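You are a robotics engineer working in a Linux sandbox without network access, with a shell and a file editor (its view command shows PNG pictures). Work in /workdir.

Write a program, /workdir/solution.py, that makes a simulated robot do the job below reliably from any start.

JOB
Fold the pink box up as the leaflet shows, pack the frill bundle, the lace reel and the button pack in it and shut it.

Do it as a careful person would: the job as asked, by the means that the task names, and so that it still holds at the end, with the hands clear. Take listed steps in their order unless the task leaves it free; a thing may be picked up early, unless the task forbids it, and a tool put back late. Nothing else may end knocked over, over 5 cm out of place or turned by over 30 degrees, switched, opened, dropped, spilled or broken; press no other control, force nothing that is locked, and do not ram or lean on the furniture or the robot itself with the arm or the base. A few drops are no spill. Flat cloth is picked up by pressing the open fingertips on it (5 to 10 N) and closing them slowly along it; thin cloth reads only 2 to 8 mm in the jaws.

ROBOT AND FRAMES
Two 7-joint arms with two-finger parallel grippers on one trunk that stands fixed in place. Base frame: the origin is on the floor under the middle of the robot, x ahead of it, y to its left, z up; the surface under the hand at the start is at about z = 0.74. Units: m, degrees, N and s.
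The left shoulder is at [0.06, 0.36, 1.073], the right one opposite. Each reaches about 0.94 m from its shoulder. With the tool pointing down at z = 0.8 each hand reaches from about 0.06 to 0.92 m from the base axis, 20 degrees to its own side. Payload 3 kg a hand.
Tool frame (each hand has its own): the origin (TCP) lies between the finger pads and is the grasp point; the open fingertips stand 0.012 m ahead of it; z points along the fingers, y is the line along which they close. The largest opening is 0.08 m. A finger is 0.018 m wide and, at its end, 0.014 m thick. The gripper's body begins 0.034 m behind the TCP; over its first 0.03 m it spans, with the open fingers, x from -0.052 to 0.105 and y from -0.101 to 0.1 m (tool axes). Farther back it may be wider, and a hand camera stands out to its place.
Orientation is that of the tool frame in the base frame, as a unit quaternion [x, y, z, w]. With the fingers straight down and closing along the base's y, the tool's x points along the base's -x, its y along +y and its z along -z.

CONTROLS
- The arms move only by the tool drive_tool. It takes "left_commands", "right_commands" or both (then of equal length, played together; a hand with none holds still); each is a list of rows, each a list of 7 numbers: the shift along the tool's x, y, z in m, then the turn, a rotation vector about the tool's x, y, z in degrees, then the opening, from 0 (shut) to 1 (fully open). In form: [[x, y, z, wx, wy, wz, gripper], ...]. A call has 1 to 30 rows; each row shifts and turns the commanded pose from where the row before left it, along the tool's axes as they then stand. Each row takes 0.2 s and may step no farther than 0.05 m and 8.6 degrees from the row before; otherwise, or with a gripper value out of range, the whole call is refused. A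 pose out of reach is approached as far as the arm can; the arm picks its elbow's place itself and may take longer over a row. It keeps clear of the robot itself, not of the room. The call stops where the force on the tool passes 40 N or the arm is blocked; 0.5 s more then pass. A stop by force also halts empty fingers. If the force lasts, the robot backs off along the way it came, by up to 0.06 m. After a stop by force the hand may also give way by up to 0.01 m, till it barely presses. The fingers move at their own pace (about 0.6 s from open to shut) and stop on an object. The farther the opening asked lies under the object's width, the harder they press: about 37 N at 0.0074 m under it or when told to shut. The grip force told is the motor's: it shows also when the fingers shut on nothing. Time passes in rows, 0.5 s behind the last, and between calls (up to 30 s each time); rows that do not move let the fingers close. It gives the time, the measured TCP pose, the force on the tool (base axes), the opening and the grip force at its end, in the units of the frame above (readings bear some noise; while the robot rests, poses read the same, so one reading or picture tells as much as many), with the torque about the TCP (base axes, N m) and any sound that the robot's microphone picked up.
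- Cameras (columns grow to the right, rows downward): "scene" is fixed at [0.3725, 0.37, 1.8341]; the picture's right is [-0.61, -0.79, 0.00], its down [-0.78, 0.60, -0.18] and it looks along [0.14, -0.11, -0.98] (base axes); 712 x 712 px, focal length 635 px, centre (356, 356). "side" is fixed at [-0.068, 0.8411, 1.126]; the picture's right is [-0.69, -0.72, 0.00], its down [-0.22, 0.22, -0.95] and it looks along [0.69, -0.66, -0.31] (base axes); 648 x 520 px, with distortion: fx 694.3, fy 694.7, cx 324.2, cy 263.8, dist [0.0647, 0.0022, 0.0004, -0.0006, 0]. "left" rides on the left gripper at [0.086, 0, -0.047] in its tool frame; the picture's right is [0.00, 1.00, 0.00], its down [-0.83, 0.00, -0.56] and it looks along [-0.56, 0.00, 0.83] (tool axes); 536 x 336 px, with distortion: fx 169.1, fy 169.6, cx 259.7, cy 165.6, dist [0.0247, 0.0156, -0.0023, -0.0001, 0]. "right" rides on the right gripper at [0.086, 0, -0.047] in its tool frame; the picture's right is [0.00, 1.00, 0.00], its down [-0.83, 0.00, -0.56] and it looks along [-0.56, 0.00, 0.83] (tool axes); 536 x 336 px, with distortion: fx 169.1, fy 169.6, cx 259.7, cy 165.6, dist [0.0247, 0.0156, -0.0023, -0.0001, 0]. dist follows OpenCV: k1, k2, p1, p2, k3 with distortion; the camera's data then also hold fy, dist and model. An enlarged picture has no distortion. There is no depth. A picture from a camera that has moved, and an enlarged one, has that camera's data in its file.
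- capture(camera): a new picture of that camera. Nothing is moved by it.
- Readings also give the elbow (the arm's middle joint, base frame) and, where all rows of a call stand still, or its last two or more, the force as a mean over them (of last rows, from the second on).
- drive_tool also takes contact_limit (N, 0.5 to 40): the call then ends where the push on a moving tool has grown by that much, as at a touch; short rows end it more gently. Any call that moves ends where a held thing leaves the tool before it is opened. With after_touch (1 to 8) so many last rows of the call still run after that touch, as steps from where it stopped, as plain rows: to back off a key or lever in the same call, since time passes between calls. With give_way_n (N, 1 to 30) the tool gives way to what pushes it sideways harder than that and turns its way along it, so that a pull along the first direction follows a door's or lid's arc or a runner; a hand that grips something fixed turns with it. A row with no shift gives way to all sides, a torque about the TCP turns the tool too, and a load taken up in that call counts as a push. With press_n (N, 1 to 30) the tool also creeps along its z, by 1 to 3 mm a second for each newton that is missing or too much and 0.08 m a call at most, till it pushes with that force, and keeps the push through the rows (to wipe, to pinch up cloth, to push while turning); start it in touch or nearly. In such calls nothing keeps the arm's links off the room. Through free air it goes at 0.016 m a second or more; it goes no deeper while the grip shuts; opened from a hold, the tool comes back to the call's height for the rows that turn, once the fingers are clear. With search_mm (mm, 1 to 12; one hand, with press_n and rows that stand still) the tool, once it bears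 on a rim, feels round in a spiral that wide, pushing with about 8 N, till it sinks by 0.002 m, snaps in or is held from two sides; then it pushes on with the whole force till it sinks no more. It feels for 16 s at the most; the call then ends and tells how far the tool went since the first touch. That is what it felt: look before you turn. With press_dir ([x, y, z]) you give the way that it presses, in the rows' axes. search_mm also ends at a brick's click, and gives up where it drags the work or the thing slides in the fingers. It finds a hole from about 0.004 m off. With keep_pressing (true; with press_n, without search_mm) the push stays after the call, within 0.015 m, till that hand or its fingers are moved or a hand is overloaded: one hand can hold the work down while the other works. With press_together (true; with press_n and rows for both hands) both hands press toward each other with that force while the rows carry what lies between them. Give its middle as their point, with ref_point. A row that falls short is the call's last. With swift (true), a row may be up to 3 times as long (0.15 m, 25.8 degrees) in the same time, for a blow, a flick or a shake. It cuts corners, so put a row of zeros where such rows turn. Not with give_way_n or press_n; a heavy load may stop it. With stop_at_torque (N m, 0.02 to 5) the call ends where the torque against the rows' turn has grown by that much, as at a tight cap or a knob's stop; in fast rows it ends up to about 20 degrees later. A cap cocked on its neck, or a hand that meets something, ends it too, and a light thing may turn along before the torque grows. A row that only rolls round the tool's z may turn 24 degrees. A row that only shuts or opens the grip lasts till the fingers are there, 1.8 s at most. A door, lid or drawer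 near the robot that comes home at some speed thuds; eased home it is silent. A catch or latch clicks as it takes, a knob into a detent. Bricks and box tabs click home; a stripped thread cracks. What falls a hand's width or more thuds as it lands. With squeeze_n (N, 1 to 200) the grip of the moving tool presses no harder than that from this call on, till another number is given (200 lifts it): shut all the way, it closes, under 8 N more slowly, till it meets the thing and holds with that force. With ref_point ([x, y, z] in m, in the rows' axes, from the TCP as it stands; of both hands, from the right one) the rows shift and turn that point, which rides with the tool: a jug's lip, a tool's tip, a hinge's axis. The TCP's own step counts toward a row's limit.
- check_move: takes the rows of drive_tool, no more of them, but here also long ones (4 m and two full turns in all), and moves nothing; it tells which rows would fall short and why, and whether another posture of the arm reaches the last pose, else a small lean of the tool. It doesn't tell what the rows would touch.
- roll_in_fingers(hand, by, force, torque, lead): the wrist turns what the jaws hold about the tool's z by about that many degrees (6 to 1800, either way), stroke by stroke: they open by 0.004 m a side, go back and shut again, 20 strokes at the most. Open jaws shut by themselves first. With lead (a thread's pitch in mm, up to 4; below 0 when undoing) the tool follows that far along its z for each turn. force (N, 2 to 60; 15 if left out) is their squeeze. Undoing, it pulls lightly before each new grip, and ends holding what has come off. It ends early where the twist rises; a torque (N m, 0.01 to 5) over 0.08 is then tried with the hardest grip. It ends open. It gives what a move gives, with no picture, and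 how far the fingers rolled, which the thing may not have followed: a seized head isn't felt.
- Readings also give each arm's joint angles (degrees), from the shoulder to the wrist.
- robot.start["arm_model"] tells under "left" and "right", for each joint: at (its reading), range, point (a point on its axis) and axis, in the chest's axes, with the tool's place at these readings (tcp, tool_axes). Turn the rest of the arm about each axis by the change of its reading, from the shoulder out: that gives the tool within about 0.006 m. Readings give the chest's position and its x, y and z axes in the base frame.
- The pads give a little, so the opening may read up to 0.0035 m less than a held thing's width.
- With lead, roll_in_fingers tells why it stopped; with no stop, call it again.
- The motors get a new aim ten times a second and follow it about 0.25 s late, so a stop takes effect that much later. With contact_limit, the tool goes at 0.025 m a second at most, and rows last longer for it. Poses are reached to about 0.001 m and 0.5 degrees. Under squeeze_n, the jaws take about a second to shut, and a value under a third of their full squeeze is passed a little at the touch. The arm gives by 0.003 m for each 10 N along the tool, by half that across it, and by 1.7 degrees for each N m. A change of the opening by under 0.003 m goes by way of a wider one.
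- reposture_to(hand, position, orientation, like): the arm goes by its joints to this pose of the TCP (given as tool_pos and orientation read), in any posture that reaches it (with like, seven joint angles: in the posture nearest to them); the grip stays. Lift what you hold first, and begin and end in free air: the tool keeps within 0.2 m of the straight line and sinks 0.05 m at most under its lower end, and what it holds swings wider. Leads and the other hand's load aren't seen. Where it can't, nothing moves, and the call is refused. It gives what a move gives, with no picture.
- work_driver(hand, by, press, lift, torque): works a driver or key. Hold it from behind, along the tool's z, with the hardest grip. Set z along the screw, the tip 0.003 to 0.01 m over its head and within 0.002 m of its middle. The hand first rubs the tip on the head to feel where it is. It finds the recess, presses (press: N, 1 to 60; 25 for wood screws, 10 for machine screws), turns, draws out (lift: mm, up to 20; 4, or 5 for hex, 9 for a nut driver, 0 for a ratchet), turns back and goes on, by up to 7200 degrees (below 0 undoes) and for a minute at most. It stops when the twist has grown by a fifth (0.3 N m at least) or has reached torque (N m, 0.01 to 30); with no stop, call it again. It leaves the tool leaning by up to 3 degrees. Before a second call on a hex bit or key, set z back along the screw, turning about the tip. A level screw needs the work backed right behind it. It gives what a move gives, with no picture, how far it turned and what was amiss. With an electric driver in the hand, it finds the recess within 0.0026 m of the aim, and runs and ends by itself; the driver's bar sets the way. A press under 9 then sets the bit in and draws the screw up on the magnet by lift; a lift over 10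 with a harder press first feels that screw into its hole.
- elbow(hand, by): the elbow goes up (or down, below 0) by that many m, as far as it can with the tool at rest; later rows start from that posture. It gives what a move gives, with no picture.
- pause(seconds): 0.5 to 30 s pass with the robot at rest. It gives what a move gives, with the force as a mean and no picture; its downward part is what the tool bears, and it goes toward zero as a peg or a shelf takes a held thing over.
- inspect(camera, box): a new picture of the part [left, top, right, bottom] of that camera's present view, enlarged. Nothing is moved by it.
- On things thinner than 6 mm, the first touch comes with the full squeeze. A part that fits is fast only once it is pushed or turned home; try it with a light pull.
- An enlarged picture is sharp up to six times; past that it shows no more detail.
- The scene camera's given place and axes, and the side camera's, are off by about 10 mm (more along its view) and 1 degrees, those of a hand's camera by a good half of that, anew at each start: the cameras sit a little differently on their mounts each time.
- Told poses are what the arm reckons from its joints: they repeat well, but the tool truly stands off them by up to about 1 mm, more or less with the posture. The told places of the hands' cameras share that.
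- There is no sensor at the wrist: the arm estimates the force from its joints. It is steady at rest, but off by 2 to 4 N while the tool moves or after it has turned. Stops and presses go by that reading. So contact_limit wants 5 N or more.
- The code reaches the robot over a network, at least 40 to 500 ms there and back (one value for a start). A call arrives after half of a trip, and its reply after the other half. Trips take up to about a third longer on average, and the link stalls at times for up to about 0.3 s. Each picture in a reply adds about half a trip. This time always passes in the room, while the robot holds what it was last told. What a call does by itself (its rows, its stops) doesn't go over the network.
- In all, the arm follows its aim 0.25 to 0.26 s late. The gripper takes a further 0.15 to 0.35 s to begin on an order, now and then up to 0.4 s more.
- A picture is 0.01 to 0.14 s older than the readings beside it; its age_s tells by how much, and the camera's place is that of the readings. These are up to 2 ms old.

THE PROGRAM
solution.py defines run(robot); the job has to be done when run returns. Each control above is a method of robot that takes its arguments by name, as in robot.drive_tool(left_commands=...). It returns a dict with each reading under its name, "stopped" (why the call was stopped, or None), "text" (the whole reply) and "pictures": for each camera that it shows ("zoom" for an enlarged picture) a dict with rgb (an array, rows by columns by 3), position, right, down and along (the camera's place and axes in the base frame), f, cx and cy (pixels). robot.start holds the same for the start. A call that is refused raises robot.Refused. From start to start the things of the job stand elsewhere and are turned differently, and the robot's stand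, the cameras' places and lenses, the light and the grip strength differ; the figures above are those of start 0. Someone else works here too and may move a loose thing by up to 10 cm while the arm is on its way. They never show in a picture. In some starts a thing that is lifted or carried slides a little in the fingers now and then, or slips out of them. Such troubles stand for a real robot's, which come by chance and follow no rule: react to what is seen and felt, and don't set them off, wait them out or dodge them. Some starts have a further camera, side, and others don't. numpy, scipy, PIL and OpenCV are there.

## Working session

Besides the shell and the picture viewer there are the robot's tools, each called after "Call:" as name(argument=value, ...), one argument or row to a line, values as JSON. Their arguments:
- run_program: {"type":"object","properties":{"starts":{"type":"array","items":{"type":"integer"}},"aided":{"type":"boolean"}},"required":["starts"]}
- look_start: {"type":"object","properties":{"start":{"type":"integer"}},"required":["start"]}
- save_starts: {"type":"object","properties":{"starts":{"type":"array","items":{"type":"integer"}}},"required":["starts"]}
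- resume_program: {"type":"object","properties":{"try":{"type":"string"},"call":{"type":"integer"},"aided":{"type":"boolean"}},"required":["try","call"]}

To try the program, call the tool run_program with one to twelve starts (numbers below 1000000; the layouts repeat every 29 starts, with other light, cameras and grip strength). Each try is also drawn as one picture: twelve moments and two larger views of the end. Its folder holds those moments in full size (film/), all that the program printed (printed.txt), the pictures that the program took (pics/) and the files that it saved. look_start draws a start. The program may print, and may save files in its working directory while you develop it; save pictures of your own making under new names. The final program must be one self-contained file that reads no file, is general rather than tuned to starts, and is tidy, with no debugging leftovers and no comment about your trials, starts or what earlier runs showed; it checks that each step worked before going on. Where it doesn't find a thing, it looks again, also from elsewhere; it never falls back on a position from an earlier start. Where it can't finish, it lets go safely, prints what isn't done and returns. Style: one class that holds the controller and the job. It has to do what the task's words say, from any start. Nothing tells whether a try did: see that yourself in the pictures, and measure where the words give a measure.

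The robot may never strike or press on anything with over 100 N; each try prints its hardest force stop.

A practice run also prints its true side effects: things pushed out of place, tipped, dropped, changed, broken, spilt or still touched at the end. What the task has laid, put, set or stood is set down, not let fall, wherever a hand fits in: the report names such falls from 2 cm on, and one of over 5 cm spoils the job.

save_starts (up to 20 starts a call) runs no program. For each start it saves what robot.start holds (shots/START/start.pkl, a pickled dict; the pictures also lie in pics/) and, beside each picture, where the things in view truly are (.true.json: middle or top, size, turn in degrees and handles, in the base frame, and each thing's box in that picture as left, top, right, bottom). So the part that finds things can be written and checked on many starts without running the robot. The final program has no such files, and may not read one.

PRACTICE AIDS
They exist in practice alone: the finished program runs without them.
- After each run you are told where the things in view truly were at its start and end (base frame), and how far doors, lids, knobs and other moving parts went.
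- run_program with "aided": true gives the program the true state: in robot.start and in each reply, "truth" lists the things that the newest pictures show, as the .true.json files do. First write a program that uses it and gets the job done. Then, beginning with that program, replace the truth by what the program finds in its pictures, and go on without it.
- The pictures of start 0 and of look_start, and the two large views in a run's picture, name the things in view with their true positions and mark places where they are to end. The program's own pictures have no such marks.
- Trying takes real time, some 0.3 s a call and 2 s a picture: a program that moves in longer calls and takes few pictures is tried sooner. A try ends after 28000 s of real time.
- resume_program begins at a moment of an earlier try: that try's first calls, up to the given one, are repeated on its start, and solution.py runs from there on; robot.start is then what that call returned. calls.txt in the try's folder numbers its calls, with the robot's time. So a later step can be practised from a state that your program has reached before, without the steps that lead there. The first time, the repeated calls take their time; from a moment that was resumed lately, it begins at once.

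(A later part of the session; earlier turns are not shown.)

```bash
cd /workdir/runs/090_start46; head -8 printed.txt | cut -c1-220; sed -n 203,212p calls.txt; ls film pics | tail -32 | tr '\n' ' '
```

```text
0; 1;   STOP 22: F(0,-130,110) F(-1,2,2) g79.9 L(181,423,58) F(-1,0,-2) g65.9  |1,-2 y0 t0
    ['right hand out of reach, approached as far as the arm can: row 1 (row 1: joint 4 at its end (1 is at the shoulder); short by 0.023 m and 0.0 degrees)']
Trying again, as a pose is out of reach.
  STOP 37: F(1,-190,200) F(-1,0,-3) g79.9 L(183,423,58) F(-1,0,0) g65.9  |2,-2 y0 t0
    ['right hand out of reach, approached as far as the arm can: row 1 (row 1: joint 4 at its end (1 is at the shoulder); short by 0.024 m and 0.0 degrees)']
Trying again, as a pose is out of reach.
  look 0.98 e[ 1.7 -1.6 -0.3] wt=-9/-0 
  STOP 49: F(0,-190,200) F(-2,0,-4) g79.9 L(184,423,58) F(0,0,-1) g65.9  |2,-2 y0 t0
203 386.8 s capture
204 387.1 s capture
205 389.3 s drive_tool
206 391.6 s drive_tool
207 393.1 s drive_tool
208 394.7 s drive_tool
209 396.8 s drive_tool
210 398.1 s drive_tool
211 399.3 s drive_tool
212 401.2 s drive_tool
168_left.json 168_left.png 169_right.json 169_right.png 195_left.json 195_left.png 196_right.json 196_right.png 211_left.json 211_left.png 212_right.json 212_right.png 225_left.json 225_left.png 226_right.json 226_right.png 239_left.json 239_left.png 240_right.json 240_right.png 254_left.json 254_left.png 255_right.json 255_right.png 269_left.json 269_left.png 270_right.json 270_right.png 284_left.json 284_left.png 285_right.json 285_right.png 
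```

View /workdir/runs/090_start46/film.png

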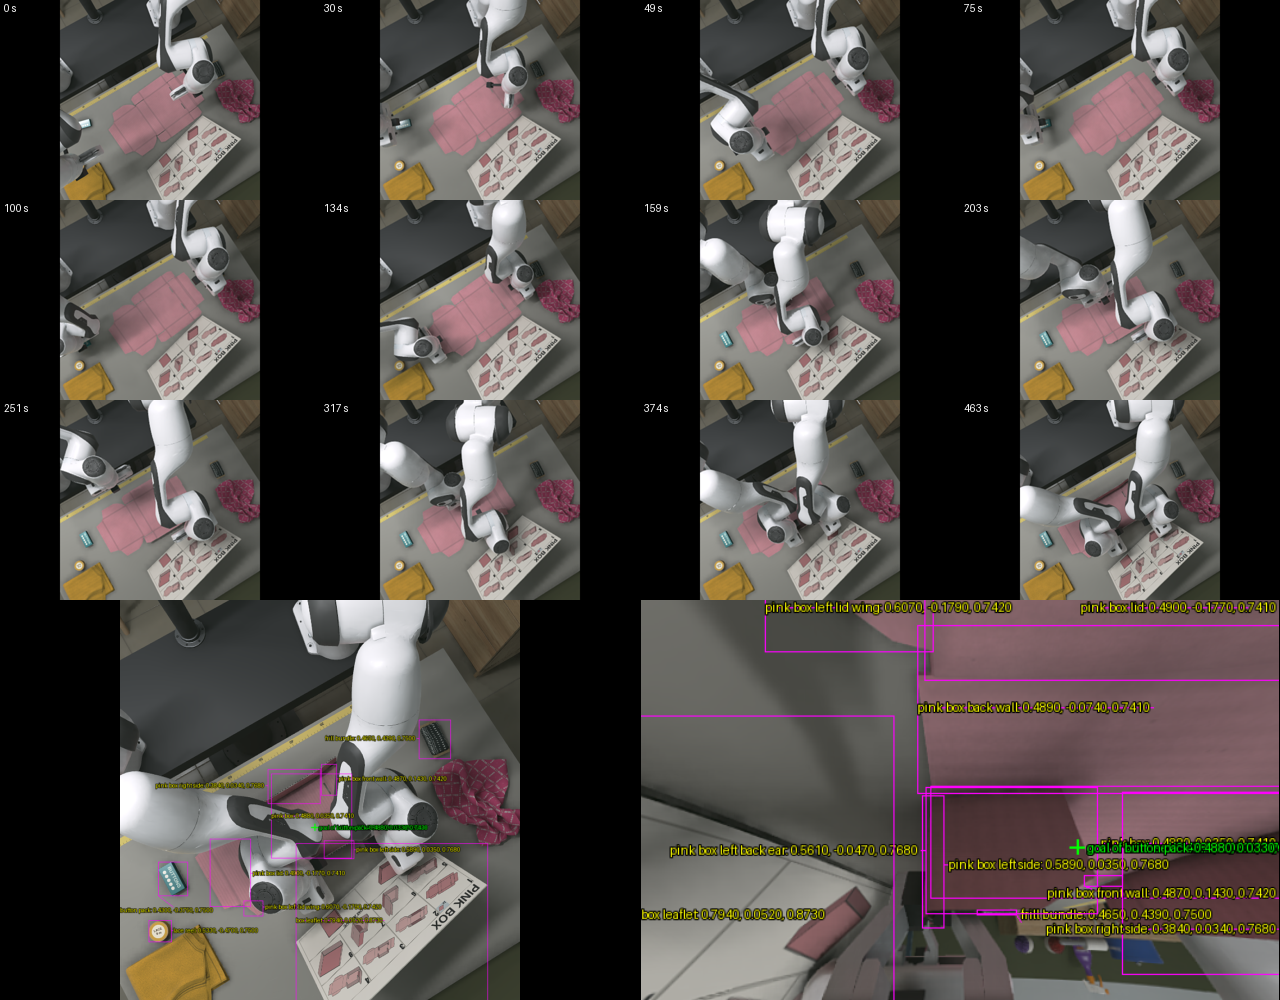

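```bash
cd /workdir/f; ls -la; wc -l *.py; cat a_head.py a2_model.py b_motion.py
```

```text
total 220
drwxr-xr-x 2 agent agent  4096 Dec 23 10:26 .
drwxr-xr-x 9 agent agent  4096 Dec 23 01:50 ..
-rw-r--r-- 1 agent agent  3457 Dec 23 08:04 a2_model.py
-rw-r--r-- 1 agent agent  2001 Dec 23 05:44 a_head.py
-rw-r--r-- 1 agent agent  1572 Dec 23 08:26 air.py
-rw-r--r-- 1 agent agent   527 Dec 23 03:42 ang.py
-rw-r--r-- 1 agent agent  9627 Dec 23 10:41 b_motion.py
-rw-r--r-- 1 agent agent 16574 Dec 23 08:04 c_vision.py
-rw-r--r-- 1 agent agent  6018 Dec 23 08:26 d_survey.py
-rw-r--r-- 1 agent agent   537 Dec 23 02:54 data.py
-rw-r--r-- 1 agent agent  7012 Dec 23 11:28 dev.py
-rw-r--r-- 1 agent agent  2730 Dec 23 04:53 dry.py
-rw-r--r-- 1 agent agent  1210 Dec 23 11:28 e.py
-rw-r--r-- 1 agent agent  5966 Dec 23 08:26 e_items.py
-rw-r--r-- 1 agent agent   239 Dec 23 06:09 ed.py
-rw-r--r-- 1 agent agent 11796 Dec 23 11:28 f_fold.py
-rw-r--r-- 1 agent agent  8827 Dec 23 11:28 g_lid.py
-rw-r--r-- 1 agent agent  2555 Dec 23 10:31 g_z.py
-rw-r--r-- 1 agent agent    54 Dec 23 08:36 m1.py
-rw-r--r-- 1 agent agent    66 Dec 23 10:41 m2.py
-rwxr-xr-x 1 agent agent   776 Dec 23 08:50 mk.sh
-rw-r--r-- 1 agent agent   900 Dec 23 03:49 names.py
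-rw-r--r-- 1 agent agent  1744 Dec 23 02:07 off.py
-rw-r--r-- 1 agent agent 10079 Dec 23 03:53 old_fold.txt
-rw-r--r-- 1 agent agent 10610 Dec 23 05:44 old_fold2.txt
-rw-r--r-- 1 agent agent  1204 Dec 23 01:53 p1.py
-rw-r--r-- 1 agent agent   913 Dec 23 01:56 t1.py
-rw-r--r-- 1 agent agent  1348 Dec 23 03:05 t10.py
-rw-r--r-- 1 agent agent   494 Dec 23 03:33 t11.py
-rw-r--r-- 1 agent agent   962 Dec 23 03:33 t12.py
-rw-r--r-- 1 agent agent  1471 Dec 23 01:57 t2.py
-rw-r--r-- 1 agent agent  1947 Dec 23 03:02 t3.py
-rw-r--r-- 1 agent agent  1539 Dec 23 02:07 t4.py
-rw-r--r-- 1 agent agent   875 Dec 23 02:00 t5.py
-rw-r--r-- 1 agent agent  1020 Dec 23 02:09 t6.py
-rw-r--r-- 1 agent agent   803 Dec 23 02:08 t7.py
-rw-r--r-- 1 agent agent  1019 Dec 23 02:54 t8.py
-rw-r--r-- 1 agent agent   755 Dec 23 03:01 t9.py
   67 a2_model.py
   70 a_head.py
   33 air.py
    9 ang.py
  188 b_motion.py
  283 c_vision.py
  106 d_survey.py
   11 data.py
  104 dev.py
   51 dry.py
   15 e.py
  109 e_items.py
    4 ed.py
  215 f_fold.py
  160 g_lid.py
   56 g_z.py
    2 m1.py
    2 m2.py
   14 names.py
   32 off.py
   22 p1.py
   15 t1.py
   18 t10.py
    9 t11.py
   19 t12.py
   26 t2.py
   27 t3.py
   20 t4.py
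   13 t5.py
   16 t6.py
   13 t7.py
   17 t8.py
   11 t9.py
 1757 total
"""Folds the pink mailer box, packs frill bundle, lace reel and button pack in it and shuts it.

Lengths are in mm and angles in degrees. Poses of the fingertips are given in the box frame: its
origin lies on the table under the middle of the box's base, X points toward the robot, Y toward
the lid and Z up. The arm at the front wall's end is FRONT, the one at the lid's end is LID.
"""
import re

import cv2
import numpy as np
from scipy import ndimage
from scipy.spatial.transform import Rotation

EX, EY, EZ = np.eye(3)
TABLE = 740.0
ARMS = FRONT, LID = -1, 1
SIDES = FAR, NEAR = -1, 1
HANDS = ('left', 'right')
TIP = 12.0
FINGER = 14.0
HALF_PAD = 9.0
HALF_CARD = 1.33


def sin(angle):
    return np.sin(np.radians(angle))


def cos(angle):
    return np.cos(np.radians(angle))


def vec(*values):
    return np.array(values, float)


def turn(rotation_vector):
    return Rotation.from_rotvec(rotation_vector, degrees=True).as_matrix()


def turn_between(first, second):
    return Rotation.from_matrix(first.T @ second).as_rotvec(degrees=True)


def wrap(angle, period=360.0):
    return (angle + period / 2) % period - period / 2


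def tool_pose(tip, along, camera, gap=None):
    """TCP, tool axes and opening for fingertips at tip that point along, the hand camera on the given side."""
    z = along / np.linalg.norm(along)
    x = camera - z * (camera @ z)
    x = x / np.linalg.norm(x)
    return tip - TIP * z, np.column_stack([x, np.cross(z, x), z]), gap


def heading(angle):
    return vec(cos(angle), sin(angle))


def underside(angle):
    """The outer normal of a panel that has been raised by angle, as (out, up)."""
    return vec(sin(angle), -cos(angle))


def leading_corner(angle, lean, length, lap):
    """Where, as (out, up) from the crease, the corner of a leaning finger is that pushes a panel from outside."""
    edge = length * heading(angle) + HALF_CARD * underside(angle)
    return edge - lap * (vec(sin(lean), cos(lean)) if angle + lean < 90 else heading(angle))


def on_lid(back, lid, along, out=0):
    """Y and Z of the place along the lid from its crease and out from its middle plane, at these creases' angles."""
    return vec(81.5, HALF_CARD) + 53.2 * heading(back) + along * heading(back + lid) + out * underside(back + lid)


def mirrored(half):
    return half + [(-x, y) for x, y in reversed(half)]


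def oblong(length, width):
    return mirrored([(length / 2, -width / 2), (length / 2, width / 2)])


def blank_panels():
    """Each panel of the flat blank: its parent, a point on its crease, the way out from there, its outline."""
    panels = {
        'base': (None, (0, 0), (0, 0), mirrored([(101.5, -81.5), (101.5, 81.5)])),
        'front wall': ('base', (0, -81.5), (0, -1), mirrored([(103, -134.5), (103, -81.5)])),
        'wall top': ('front wall', (0, -134.5), (0, -1), mirrored([(99, -141.3), (99, -134.5)])),
        'inner wall': ('wall top', (0, -141.3), (0, -1), mirrored(
            [(38, -194), (39, -197), (72.5, -197), (73.5, -194), (95.7, -194), (99, -141.3)])),
        'back wall': ('base', (0, 81.5), (0, 1), mirrored([(101.2, 81.5), (101.2, 134.7)])),
        'lid': ('back wall', (0, 134.7), (0, 1), mirrored([(98, 134.7), (98, 287.7)])),
        'flap': ('lid', (0, 287.7), (0, 1), mirrored([(92.6, 287.7), (80.6, 332)])),
    }
    wing = [(97.2, 141), (106.7, 142.7), (113.7, 147.5), (125, 158.7), (133.7, 172.5), (142.5, 189.7), (142.5, 262.5), (97.2, 281)]
    wall = [(101.5, -79.6), (154.7, -79.6), (154.7, 77), (101.5, 77)]
    ear = [(105, 78.3), (105, 138.5), (142.9, 138.5), (152.9, 118.5), (152.9, 78.3)]
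    for side in (FAR, NEAR):
        panels['side', side] = 'base', (side * 101.5, 0), (side, 0), vec(*wall) * (side, 1)
        panels['wing', side] = 'lid', (side * 97.2, 0), (side, 0), vec(*wing) * (side, 1)
        for end in (FRONT, LID):
            panels['ear', side, end] = ('side', side), (0, end * 78.3), (0, end), vec(*ear) * (side, end) - (0, 1.3)
    return panels


def spaced(outline, spacing):
    """Points along a closed outline, its corners among them."""
    corners = vec(*outline)
    return np.vstack([np.linspace(start, end, int(np.linalg.norm(end - start) / spacing) + 1, endpoint=False)
                      for start, end in zip(corners, np.roll(corners, -1, axis=0))])


PANELS = blank_panels()
PANEL_RIMS = [spaced(panel[3], 6) for panel in PANELS.values()]
CREASES = list(PANELS)[1:]
CREASE_AXES = np.cross([(*PANELS[name][2], 0) for name in CREASES], EZ)
MOUNT_SPREAD = vec(6, 6, 6, 0.6, 0.6, 0.6)
FLAT_SPREAD = vec(30, 30, 10, *[0.01] * len(CREASES))
PAIRS = {'side': (101.5, 53.0, 0), 'wing': (97.2, 45.3, 224)}
BOX = 'pink box'
ITEM_HEIGHT = 20.0
ITEMS = {'frill bundle': (100, 52), 'lace reel': (52, 52), 'button pack': (80, 40)}
RING = [(26 * cos(angle), 26 * sin(angle)) for angle in range(0, 360, 15)]
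ITEM_RIMS = {
    'frill bundle': {10: oblong(84, 52), 20: oblong(76, 44)},
    'lace reel': {0: RING, 20: RING},
    'button pack': {0: oblong(80, 40), 20: oblong(80, 40)},
}
PACKED = {'frill bundle': (-30, -24, 0), 'lace reel': (-35, 40, 90), 'button pack': (50, 28, 90)}
GRASP_HEIGHT = 9.0
SHOULDER = (60, 360)
BLANK_AREA = mirrored([(125, -235), (170, -150), (170, 150), (155, 290), (110, 370)])
WORK_AREA = mirrored([(150, -300), (210, -230), (250, -40), (250, 200), (190, 315)])
CELL = 5
MAP = np.stack(np.meshgrid(np.arange(200, 900, CELL), np.arange(-750, 750, CELL), [TABLE], indexing='ij'), axis=-1)[:, :, 0]

class BoxPacker:
    def __init__(self, robot):
        self.robot = robot
        self.reading = robot.start
        self.hand = {FRONT: 'left', LID: 'right'}
        self.aim = {hand: self.measured(hand) for hand in HANDS}
        self.opening = {hand: self.reading[hand + '_finger_gap'] * 1000 for hand in HANDS}
        self.clicks = 0
        self.white = {}
        self.box = np.zeros(3 + len(CREASES))
        self.items = {}
        self.held = None
        self.places = {}
        self.mounts = {camera: np.zeros(6) for camera in ('scene', *HANDS)}
        self.set_frame((470, 0, 180))

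    # ---------------------------------------------------------------- frames and poses

    def set_frame(self, place):
        """Puts the box frame at (x, y, yaw); it is mirrored if the lid lies to the robot's left."""
        self.place = vec(*place)
        self.origin = vec(place[0], place[1], TABLE)
        self.axes = turn(EZ * place[2]) @ self.handedness()

    def handedness(self):
        return np.diag([1 if self.hand[LID] == 'right' else -1, 1, 1])

    def pose(self, tip, along=-EZ, camera=EX, gap=None):
        return tool_pose(self.origin + self.axes @ vec(*tip), self.axes @ along, self.axes @ camera, gap)

    def shifted(self, arm, by=(0, 0, 0), gap=None):
        position, axes = self.aim[self.hand[arm]]
        return position + self.axes @ vec(*by), axes, gap

    def lifted(self, arm, height):
        """The path straight up to a height, empty if the fingertips are higher already."""
        rise = height - self.tip(arm)[2]
        return [self.shifted(arm, (0, 0, rise))] if rise > 5 else []

    def pitched(self, pose, angle, pivot):
        """A pose turned about the line along X through pivot."""
        spin = self.axes @ turn(EX * angle) @ self.axes.T
        centre = self.origin + self.axes @ vec(*pivot)
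        return centre + spin @ (pose[0] - centre), spin @ pose[1], pose[2]

    def measured(self, hand):
        return (vec(*self.reading[hand + '_tool_pos']) * 1000,
                Rotation.from_quat(self.reading[hand + '_orientation']).as_matrix())

    def tip(self, arm):
        position, axes = self.measured(self.hand[arm])
        return self.axes.T @ (position + TIP * axes[:, 2] - self.origin)

    def gap(self, arm):
        return self.reading[self.hand[arm] + '_finger_gap'] * 1000

    def force(self, arm):
        return self.axes.T @ vec(*self.reading[self.hand[arm] + '_contact_force'])

    # ---------------------------------------------------------------- motion

    def interpolate(self, hand, path, step, swing):
        (position, axes), gap, poses = self.aim[hand], self.opening[hand], []
        for target, target_axes, new_gap in path:
            gap = gap if new_gap is None else new_gap
            spin = turn_between(axes, target_axes)
            count = int(np.ceil(max(np.linalg.norm(target - position) / step, np.linalg.norm(spin) / swing, 0.5) - 1e-6))
            poses += [(position + (target - position) * part, axes @ turn(spin * part), gap)
                      for part in np.arange(1, count + 1) / count]
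            position, axes = target, target_axes
        return poses

    def row_to(self, hand, target, target_axes, gap):
        """The next row toward a pose. Rows are rounded as the robot rounds them, so that no error adds up."""
        position, axes = self.aim[hand]
        shift, spin = np.round(axes.T @ (target - position), 1), np.round(turn_between(axes, target_axes), 1)
        self.aim[hand], self.opening[hand] = (position + axes @ shift, axes @ turn(spin)), gap
        return [*map(float, shift / 1000), *map(float, spin), float(np.clip(gap / 80, 0, 1))]

    def move_both(self, front, lid, step=45, swing=8, still=0, **options):
        """Plays the two arms' paths together; raises RuntimeError if they are not gone to their ends.

        Card that slides out from between open fingers is no reason to stop.
        """
        paths = {self.hand[arm]: self.interpolate(self.hand[arm], path, step, swing)
                 for arm, path in ((FRONT, front), (LID, lid)) if path}
        length = max((len(poses) + still for poses in paths.values()), default=0)
        for first in range(0, length, 30):
            commands = {hand + '_commands': [self.row_to(hand, *poses[min(index, len(poses) - 1)])
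                                             for index in range(first, min(first + 30, length))]
                        for hand, poses in paths.items()}
            self.reading = self.robot.drive_tool(**commands, **options)
            self.clicks += self.reading['text'].count('click')
            stopped, short = self.reading['stopped'], 'short' in self.reading['text']
            for hand in HANDS:
                if stopped or hand in paths and (short or self.strayed(hand)):
                    self.aim[hand] = self.measured(hand)
            if stopped and 'left the tool' in stopped and self.opening[re.search(r'(\w+) hand', stopped)[1]] > 0:
                row = first + int(re.search(r'row (\d+)', stopped)[1])
                rest = [paths.get(self.hand[arm], []) for arm in ARMS]
                return self.move_both(*(poses[min(row, len(poses) - 1):] for poses in rest),
                                      step=step, swing=swing, still=still, **options)
            if stopped and 'contact_limit' in options:
                return
            if stopped or short:
                raise RuntimeError(stopped or 'a pose is out of reach')

    def move(self, arm, *path, **options):
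        self.move_both(*((path, ()) if arm == FRONT else ((), path)), **options)

    def strayed(self, hand):
        """True if a hand that nothing pushes is not where it was sent."""
        (position, axes), (target, target_axes) = self.measured(hand), self.aim[hand]
        free = position[2] > TABLE + 85 and np.linalg.norm(self.reading[hand + '_contact_force']) < 6
        return free and (np.linalg.norm(position - target) > 4 or np.linalg.norm(turn_between(axes, target_axes)) > 2)

    def raise_elbows(self):
        """Brings back up an elbow that has swung to the side."""
        for hand, side in zip(HANDS, (1, -1)):
            tool, elbow = (vec(*self.reading[hand + part][:2]) * 1000 - vec(*SHOULDER) * (1, side)
                           for part in ('_tool_pos', '_elbow'))
            if abs(tool[0] * elbow[1] - tool[1] * elbow[0]) > 45 * np.linalg.norm(tool):
                self.reading = self.robot.elbow(hand=hand, by=0.15)

    def wait(self, seconds):
        self.reading = self.robot.pause(seconds=seconds)
        self.clicks += self.reading['text'].count('click')

    def move_pair(self, path, **options):
        """Moves both arms; path(arm) gives the poses of each."""
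        self.move_both(path(FRONT), path(LID), **options)

    def carry(self, arms, goal):
        """Takes the box, held by the given arms, and its frame to the goal (x, y, yaw); the arms keep in step."""
        start, origin, axes = self.place, self.origin, self.axes
        rows = int(np.linalg.norm(goal[:2] - start[:2]) / 9 + abs(goal[2] - start[2]) / 2) + 1
        paths = {arm: [] for arm in ARMS}
        for part in np.arange(1, rows + 1) / rows:
            self.set_frame(start + part * (goal - start))
            spin = self.axes @ axes.T
            for arm in arms:
                position, tool = self.aim[self.hand[arm]]
                paths[arm].append((self.origin + spin @ (position - origin), spin @ tool, None))
        self.box[:3] = goal
        self.move_pair(paths.get)

    def grip(self, arm, thinnest, thickest, **options):
        self.move(arm, self.shifted(arm, gap=0), **options)
        if not thinnest <= self.gap(arm) <= thickest:
            raise RuntimeError(f'the fingers shut at {self.gap(arm):.0f} mm')

    def let_go(self, arm):
        self.move(arm, self.shifted(arm, gap=30))
        self.move(arm, self.shifted(arm, (0, 0, 75)))

    def reach_edges(self, arms, pose_at):
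        """Sets these arms' fingertips beside edges of the flat card and returns their heights, just clear of the table.

        pose_at(arm, height, clear) is the pose that far outside the edge. The table's height is felt on the card.
        """
        def follow(stops, step):
            self.move_pair(lambda arm: [pose_at(arm, *stop) for stop in stops(arm) if arm in arms], step=step)

        follow(lambda arm: [(20, -10)], 45)
        follow(lambda arm: [(6, -10)], 8)
        follow(lambda arm: [(0.8, -10)], 1)
        felt = {arm: self.measured(self.hand[arm])[0][2] - pose_at(arm, 0, 0)[0][2] for arm in ARMS}
        if max(felt[arm] for arm in arms) > 6:
            raise RuntimeError('something lies on the card or under it')
        heights = {arm: min(felt[arm] - 2.2, 1.8) for arm in ARMS}
        follow(lambda arm: [(18, -10), (18, 8), (6, 8)], 15)
        follow(lambda arm: [(heights[arm], 8)], 1)
        return heights

    def withdraw(self):
        """Frees both hands from whatever they touch and lifts them."""
        for arm in ARMS:
            hand = self.hand[arm]
            self.aim[hand] = position, axes = self.measured(hand)
            if self.tip(arm)[2] < 140:
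                back = position - 25 * axes[:, 2]
                for pose in ((position, axes, min(80, self.gap(arm) + 16)), (back, axes, None),
                             (vec(*back[:2], TABLE + 170), axes, None)):
                    try:
                        self.move(arm, pose, step=15, squeeze_n=200)
                    except RuntimeError as trouble:
                        print(f'While drawing the {hand} hand back: {trouble}')
```

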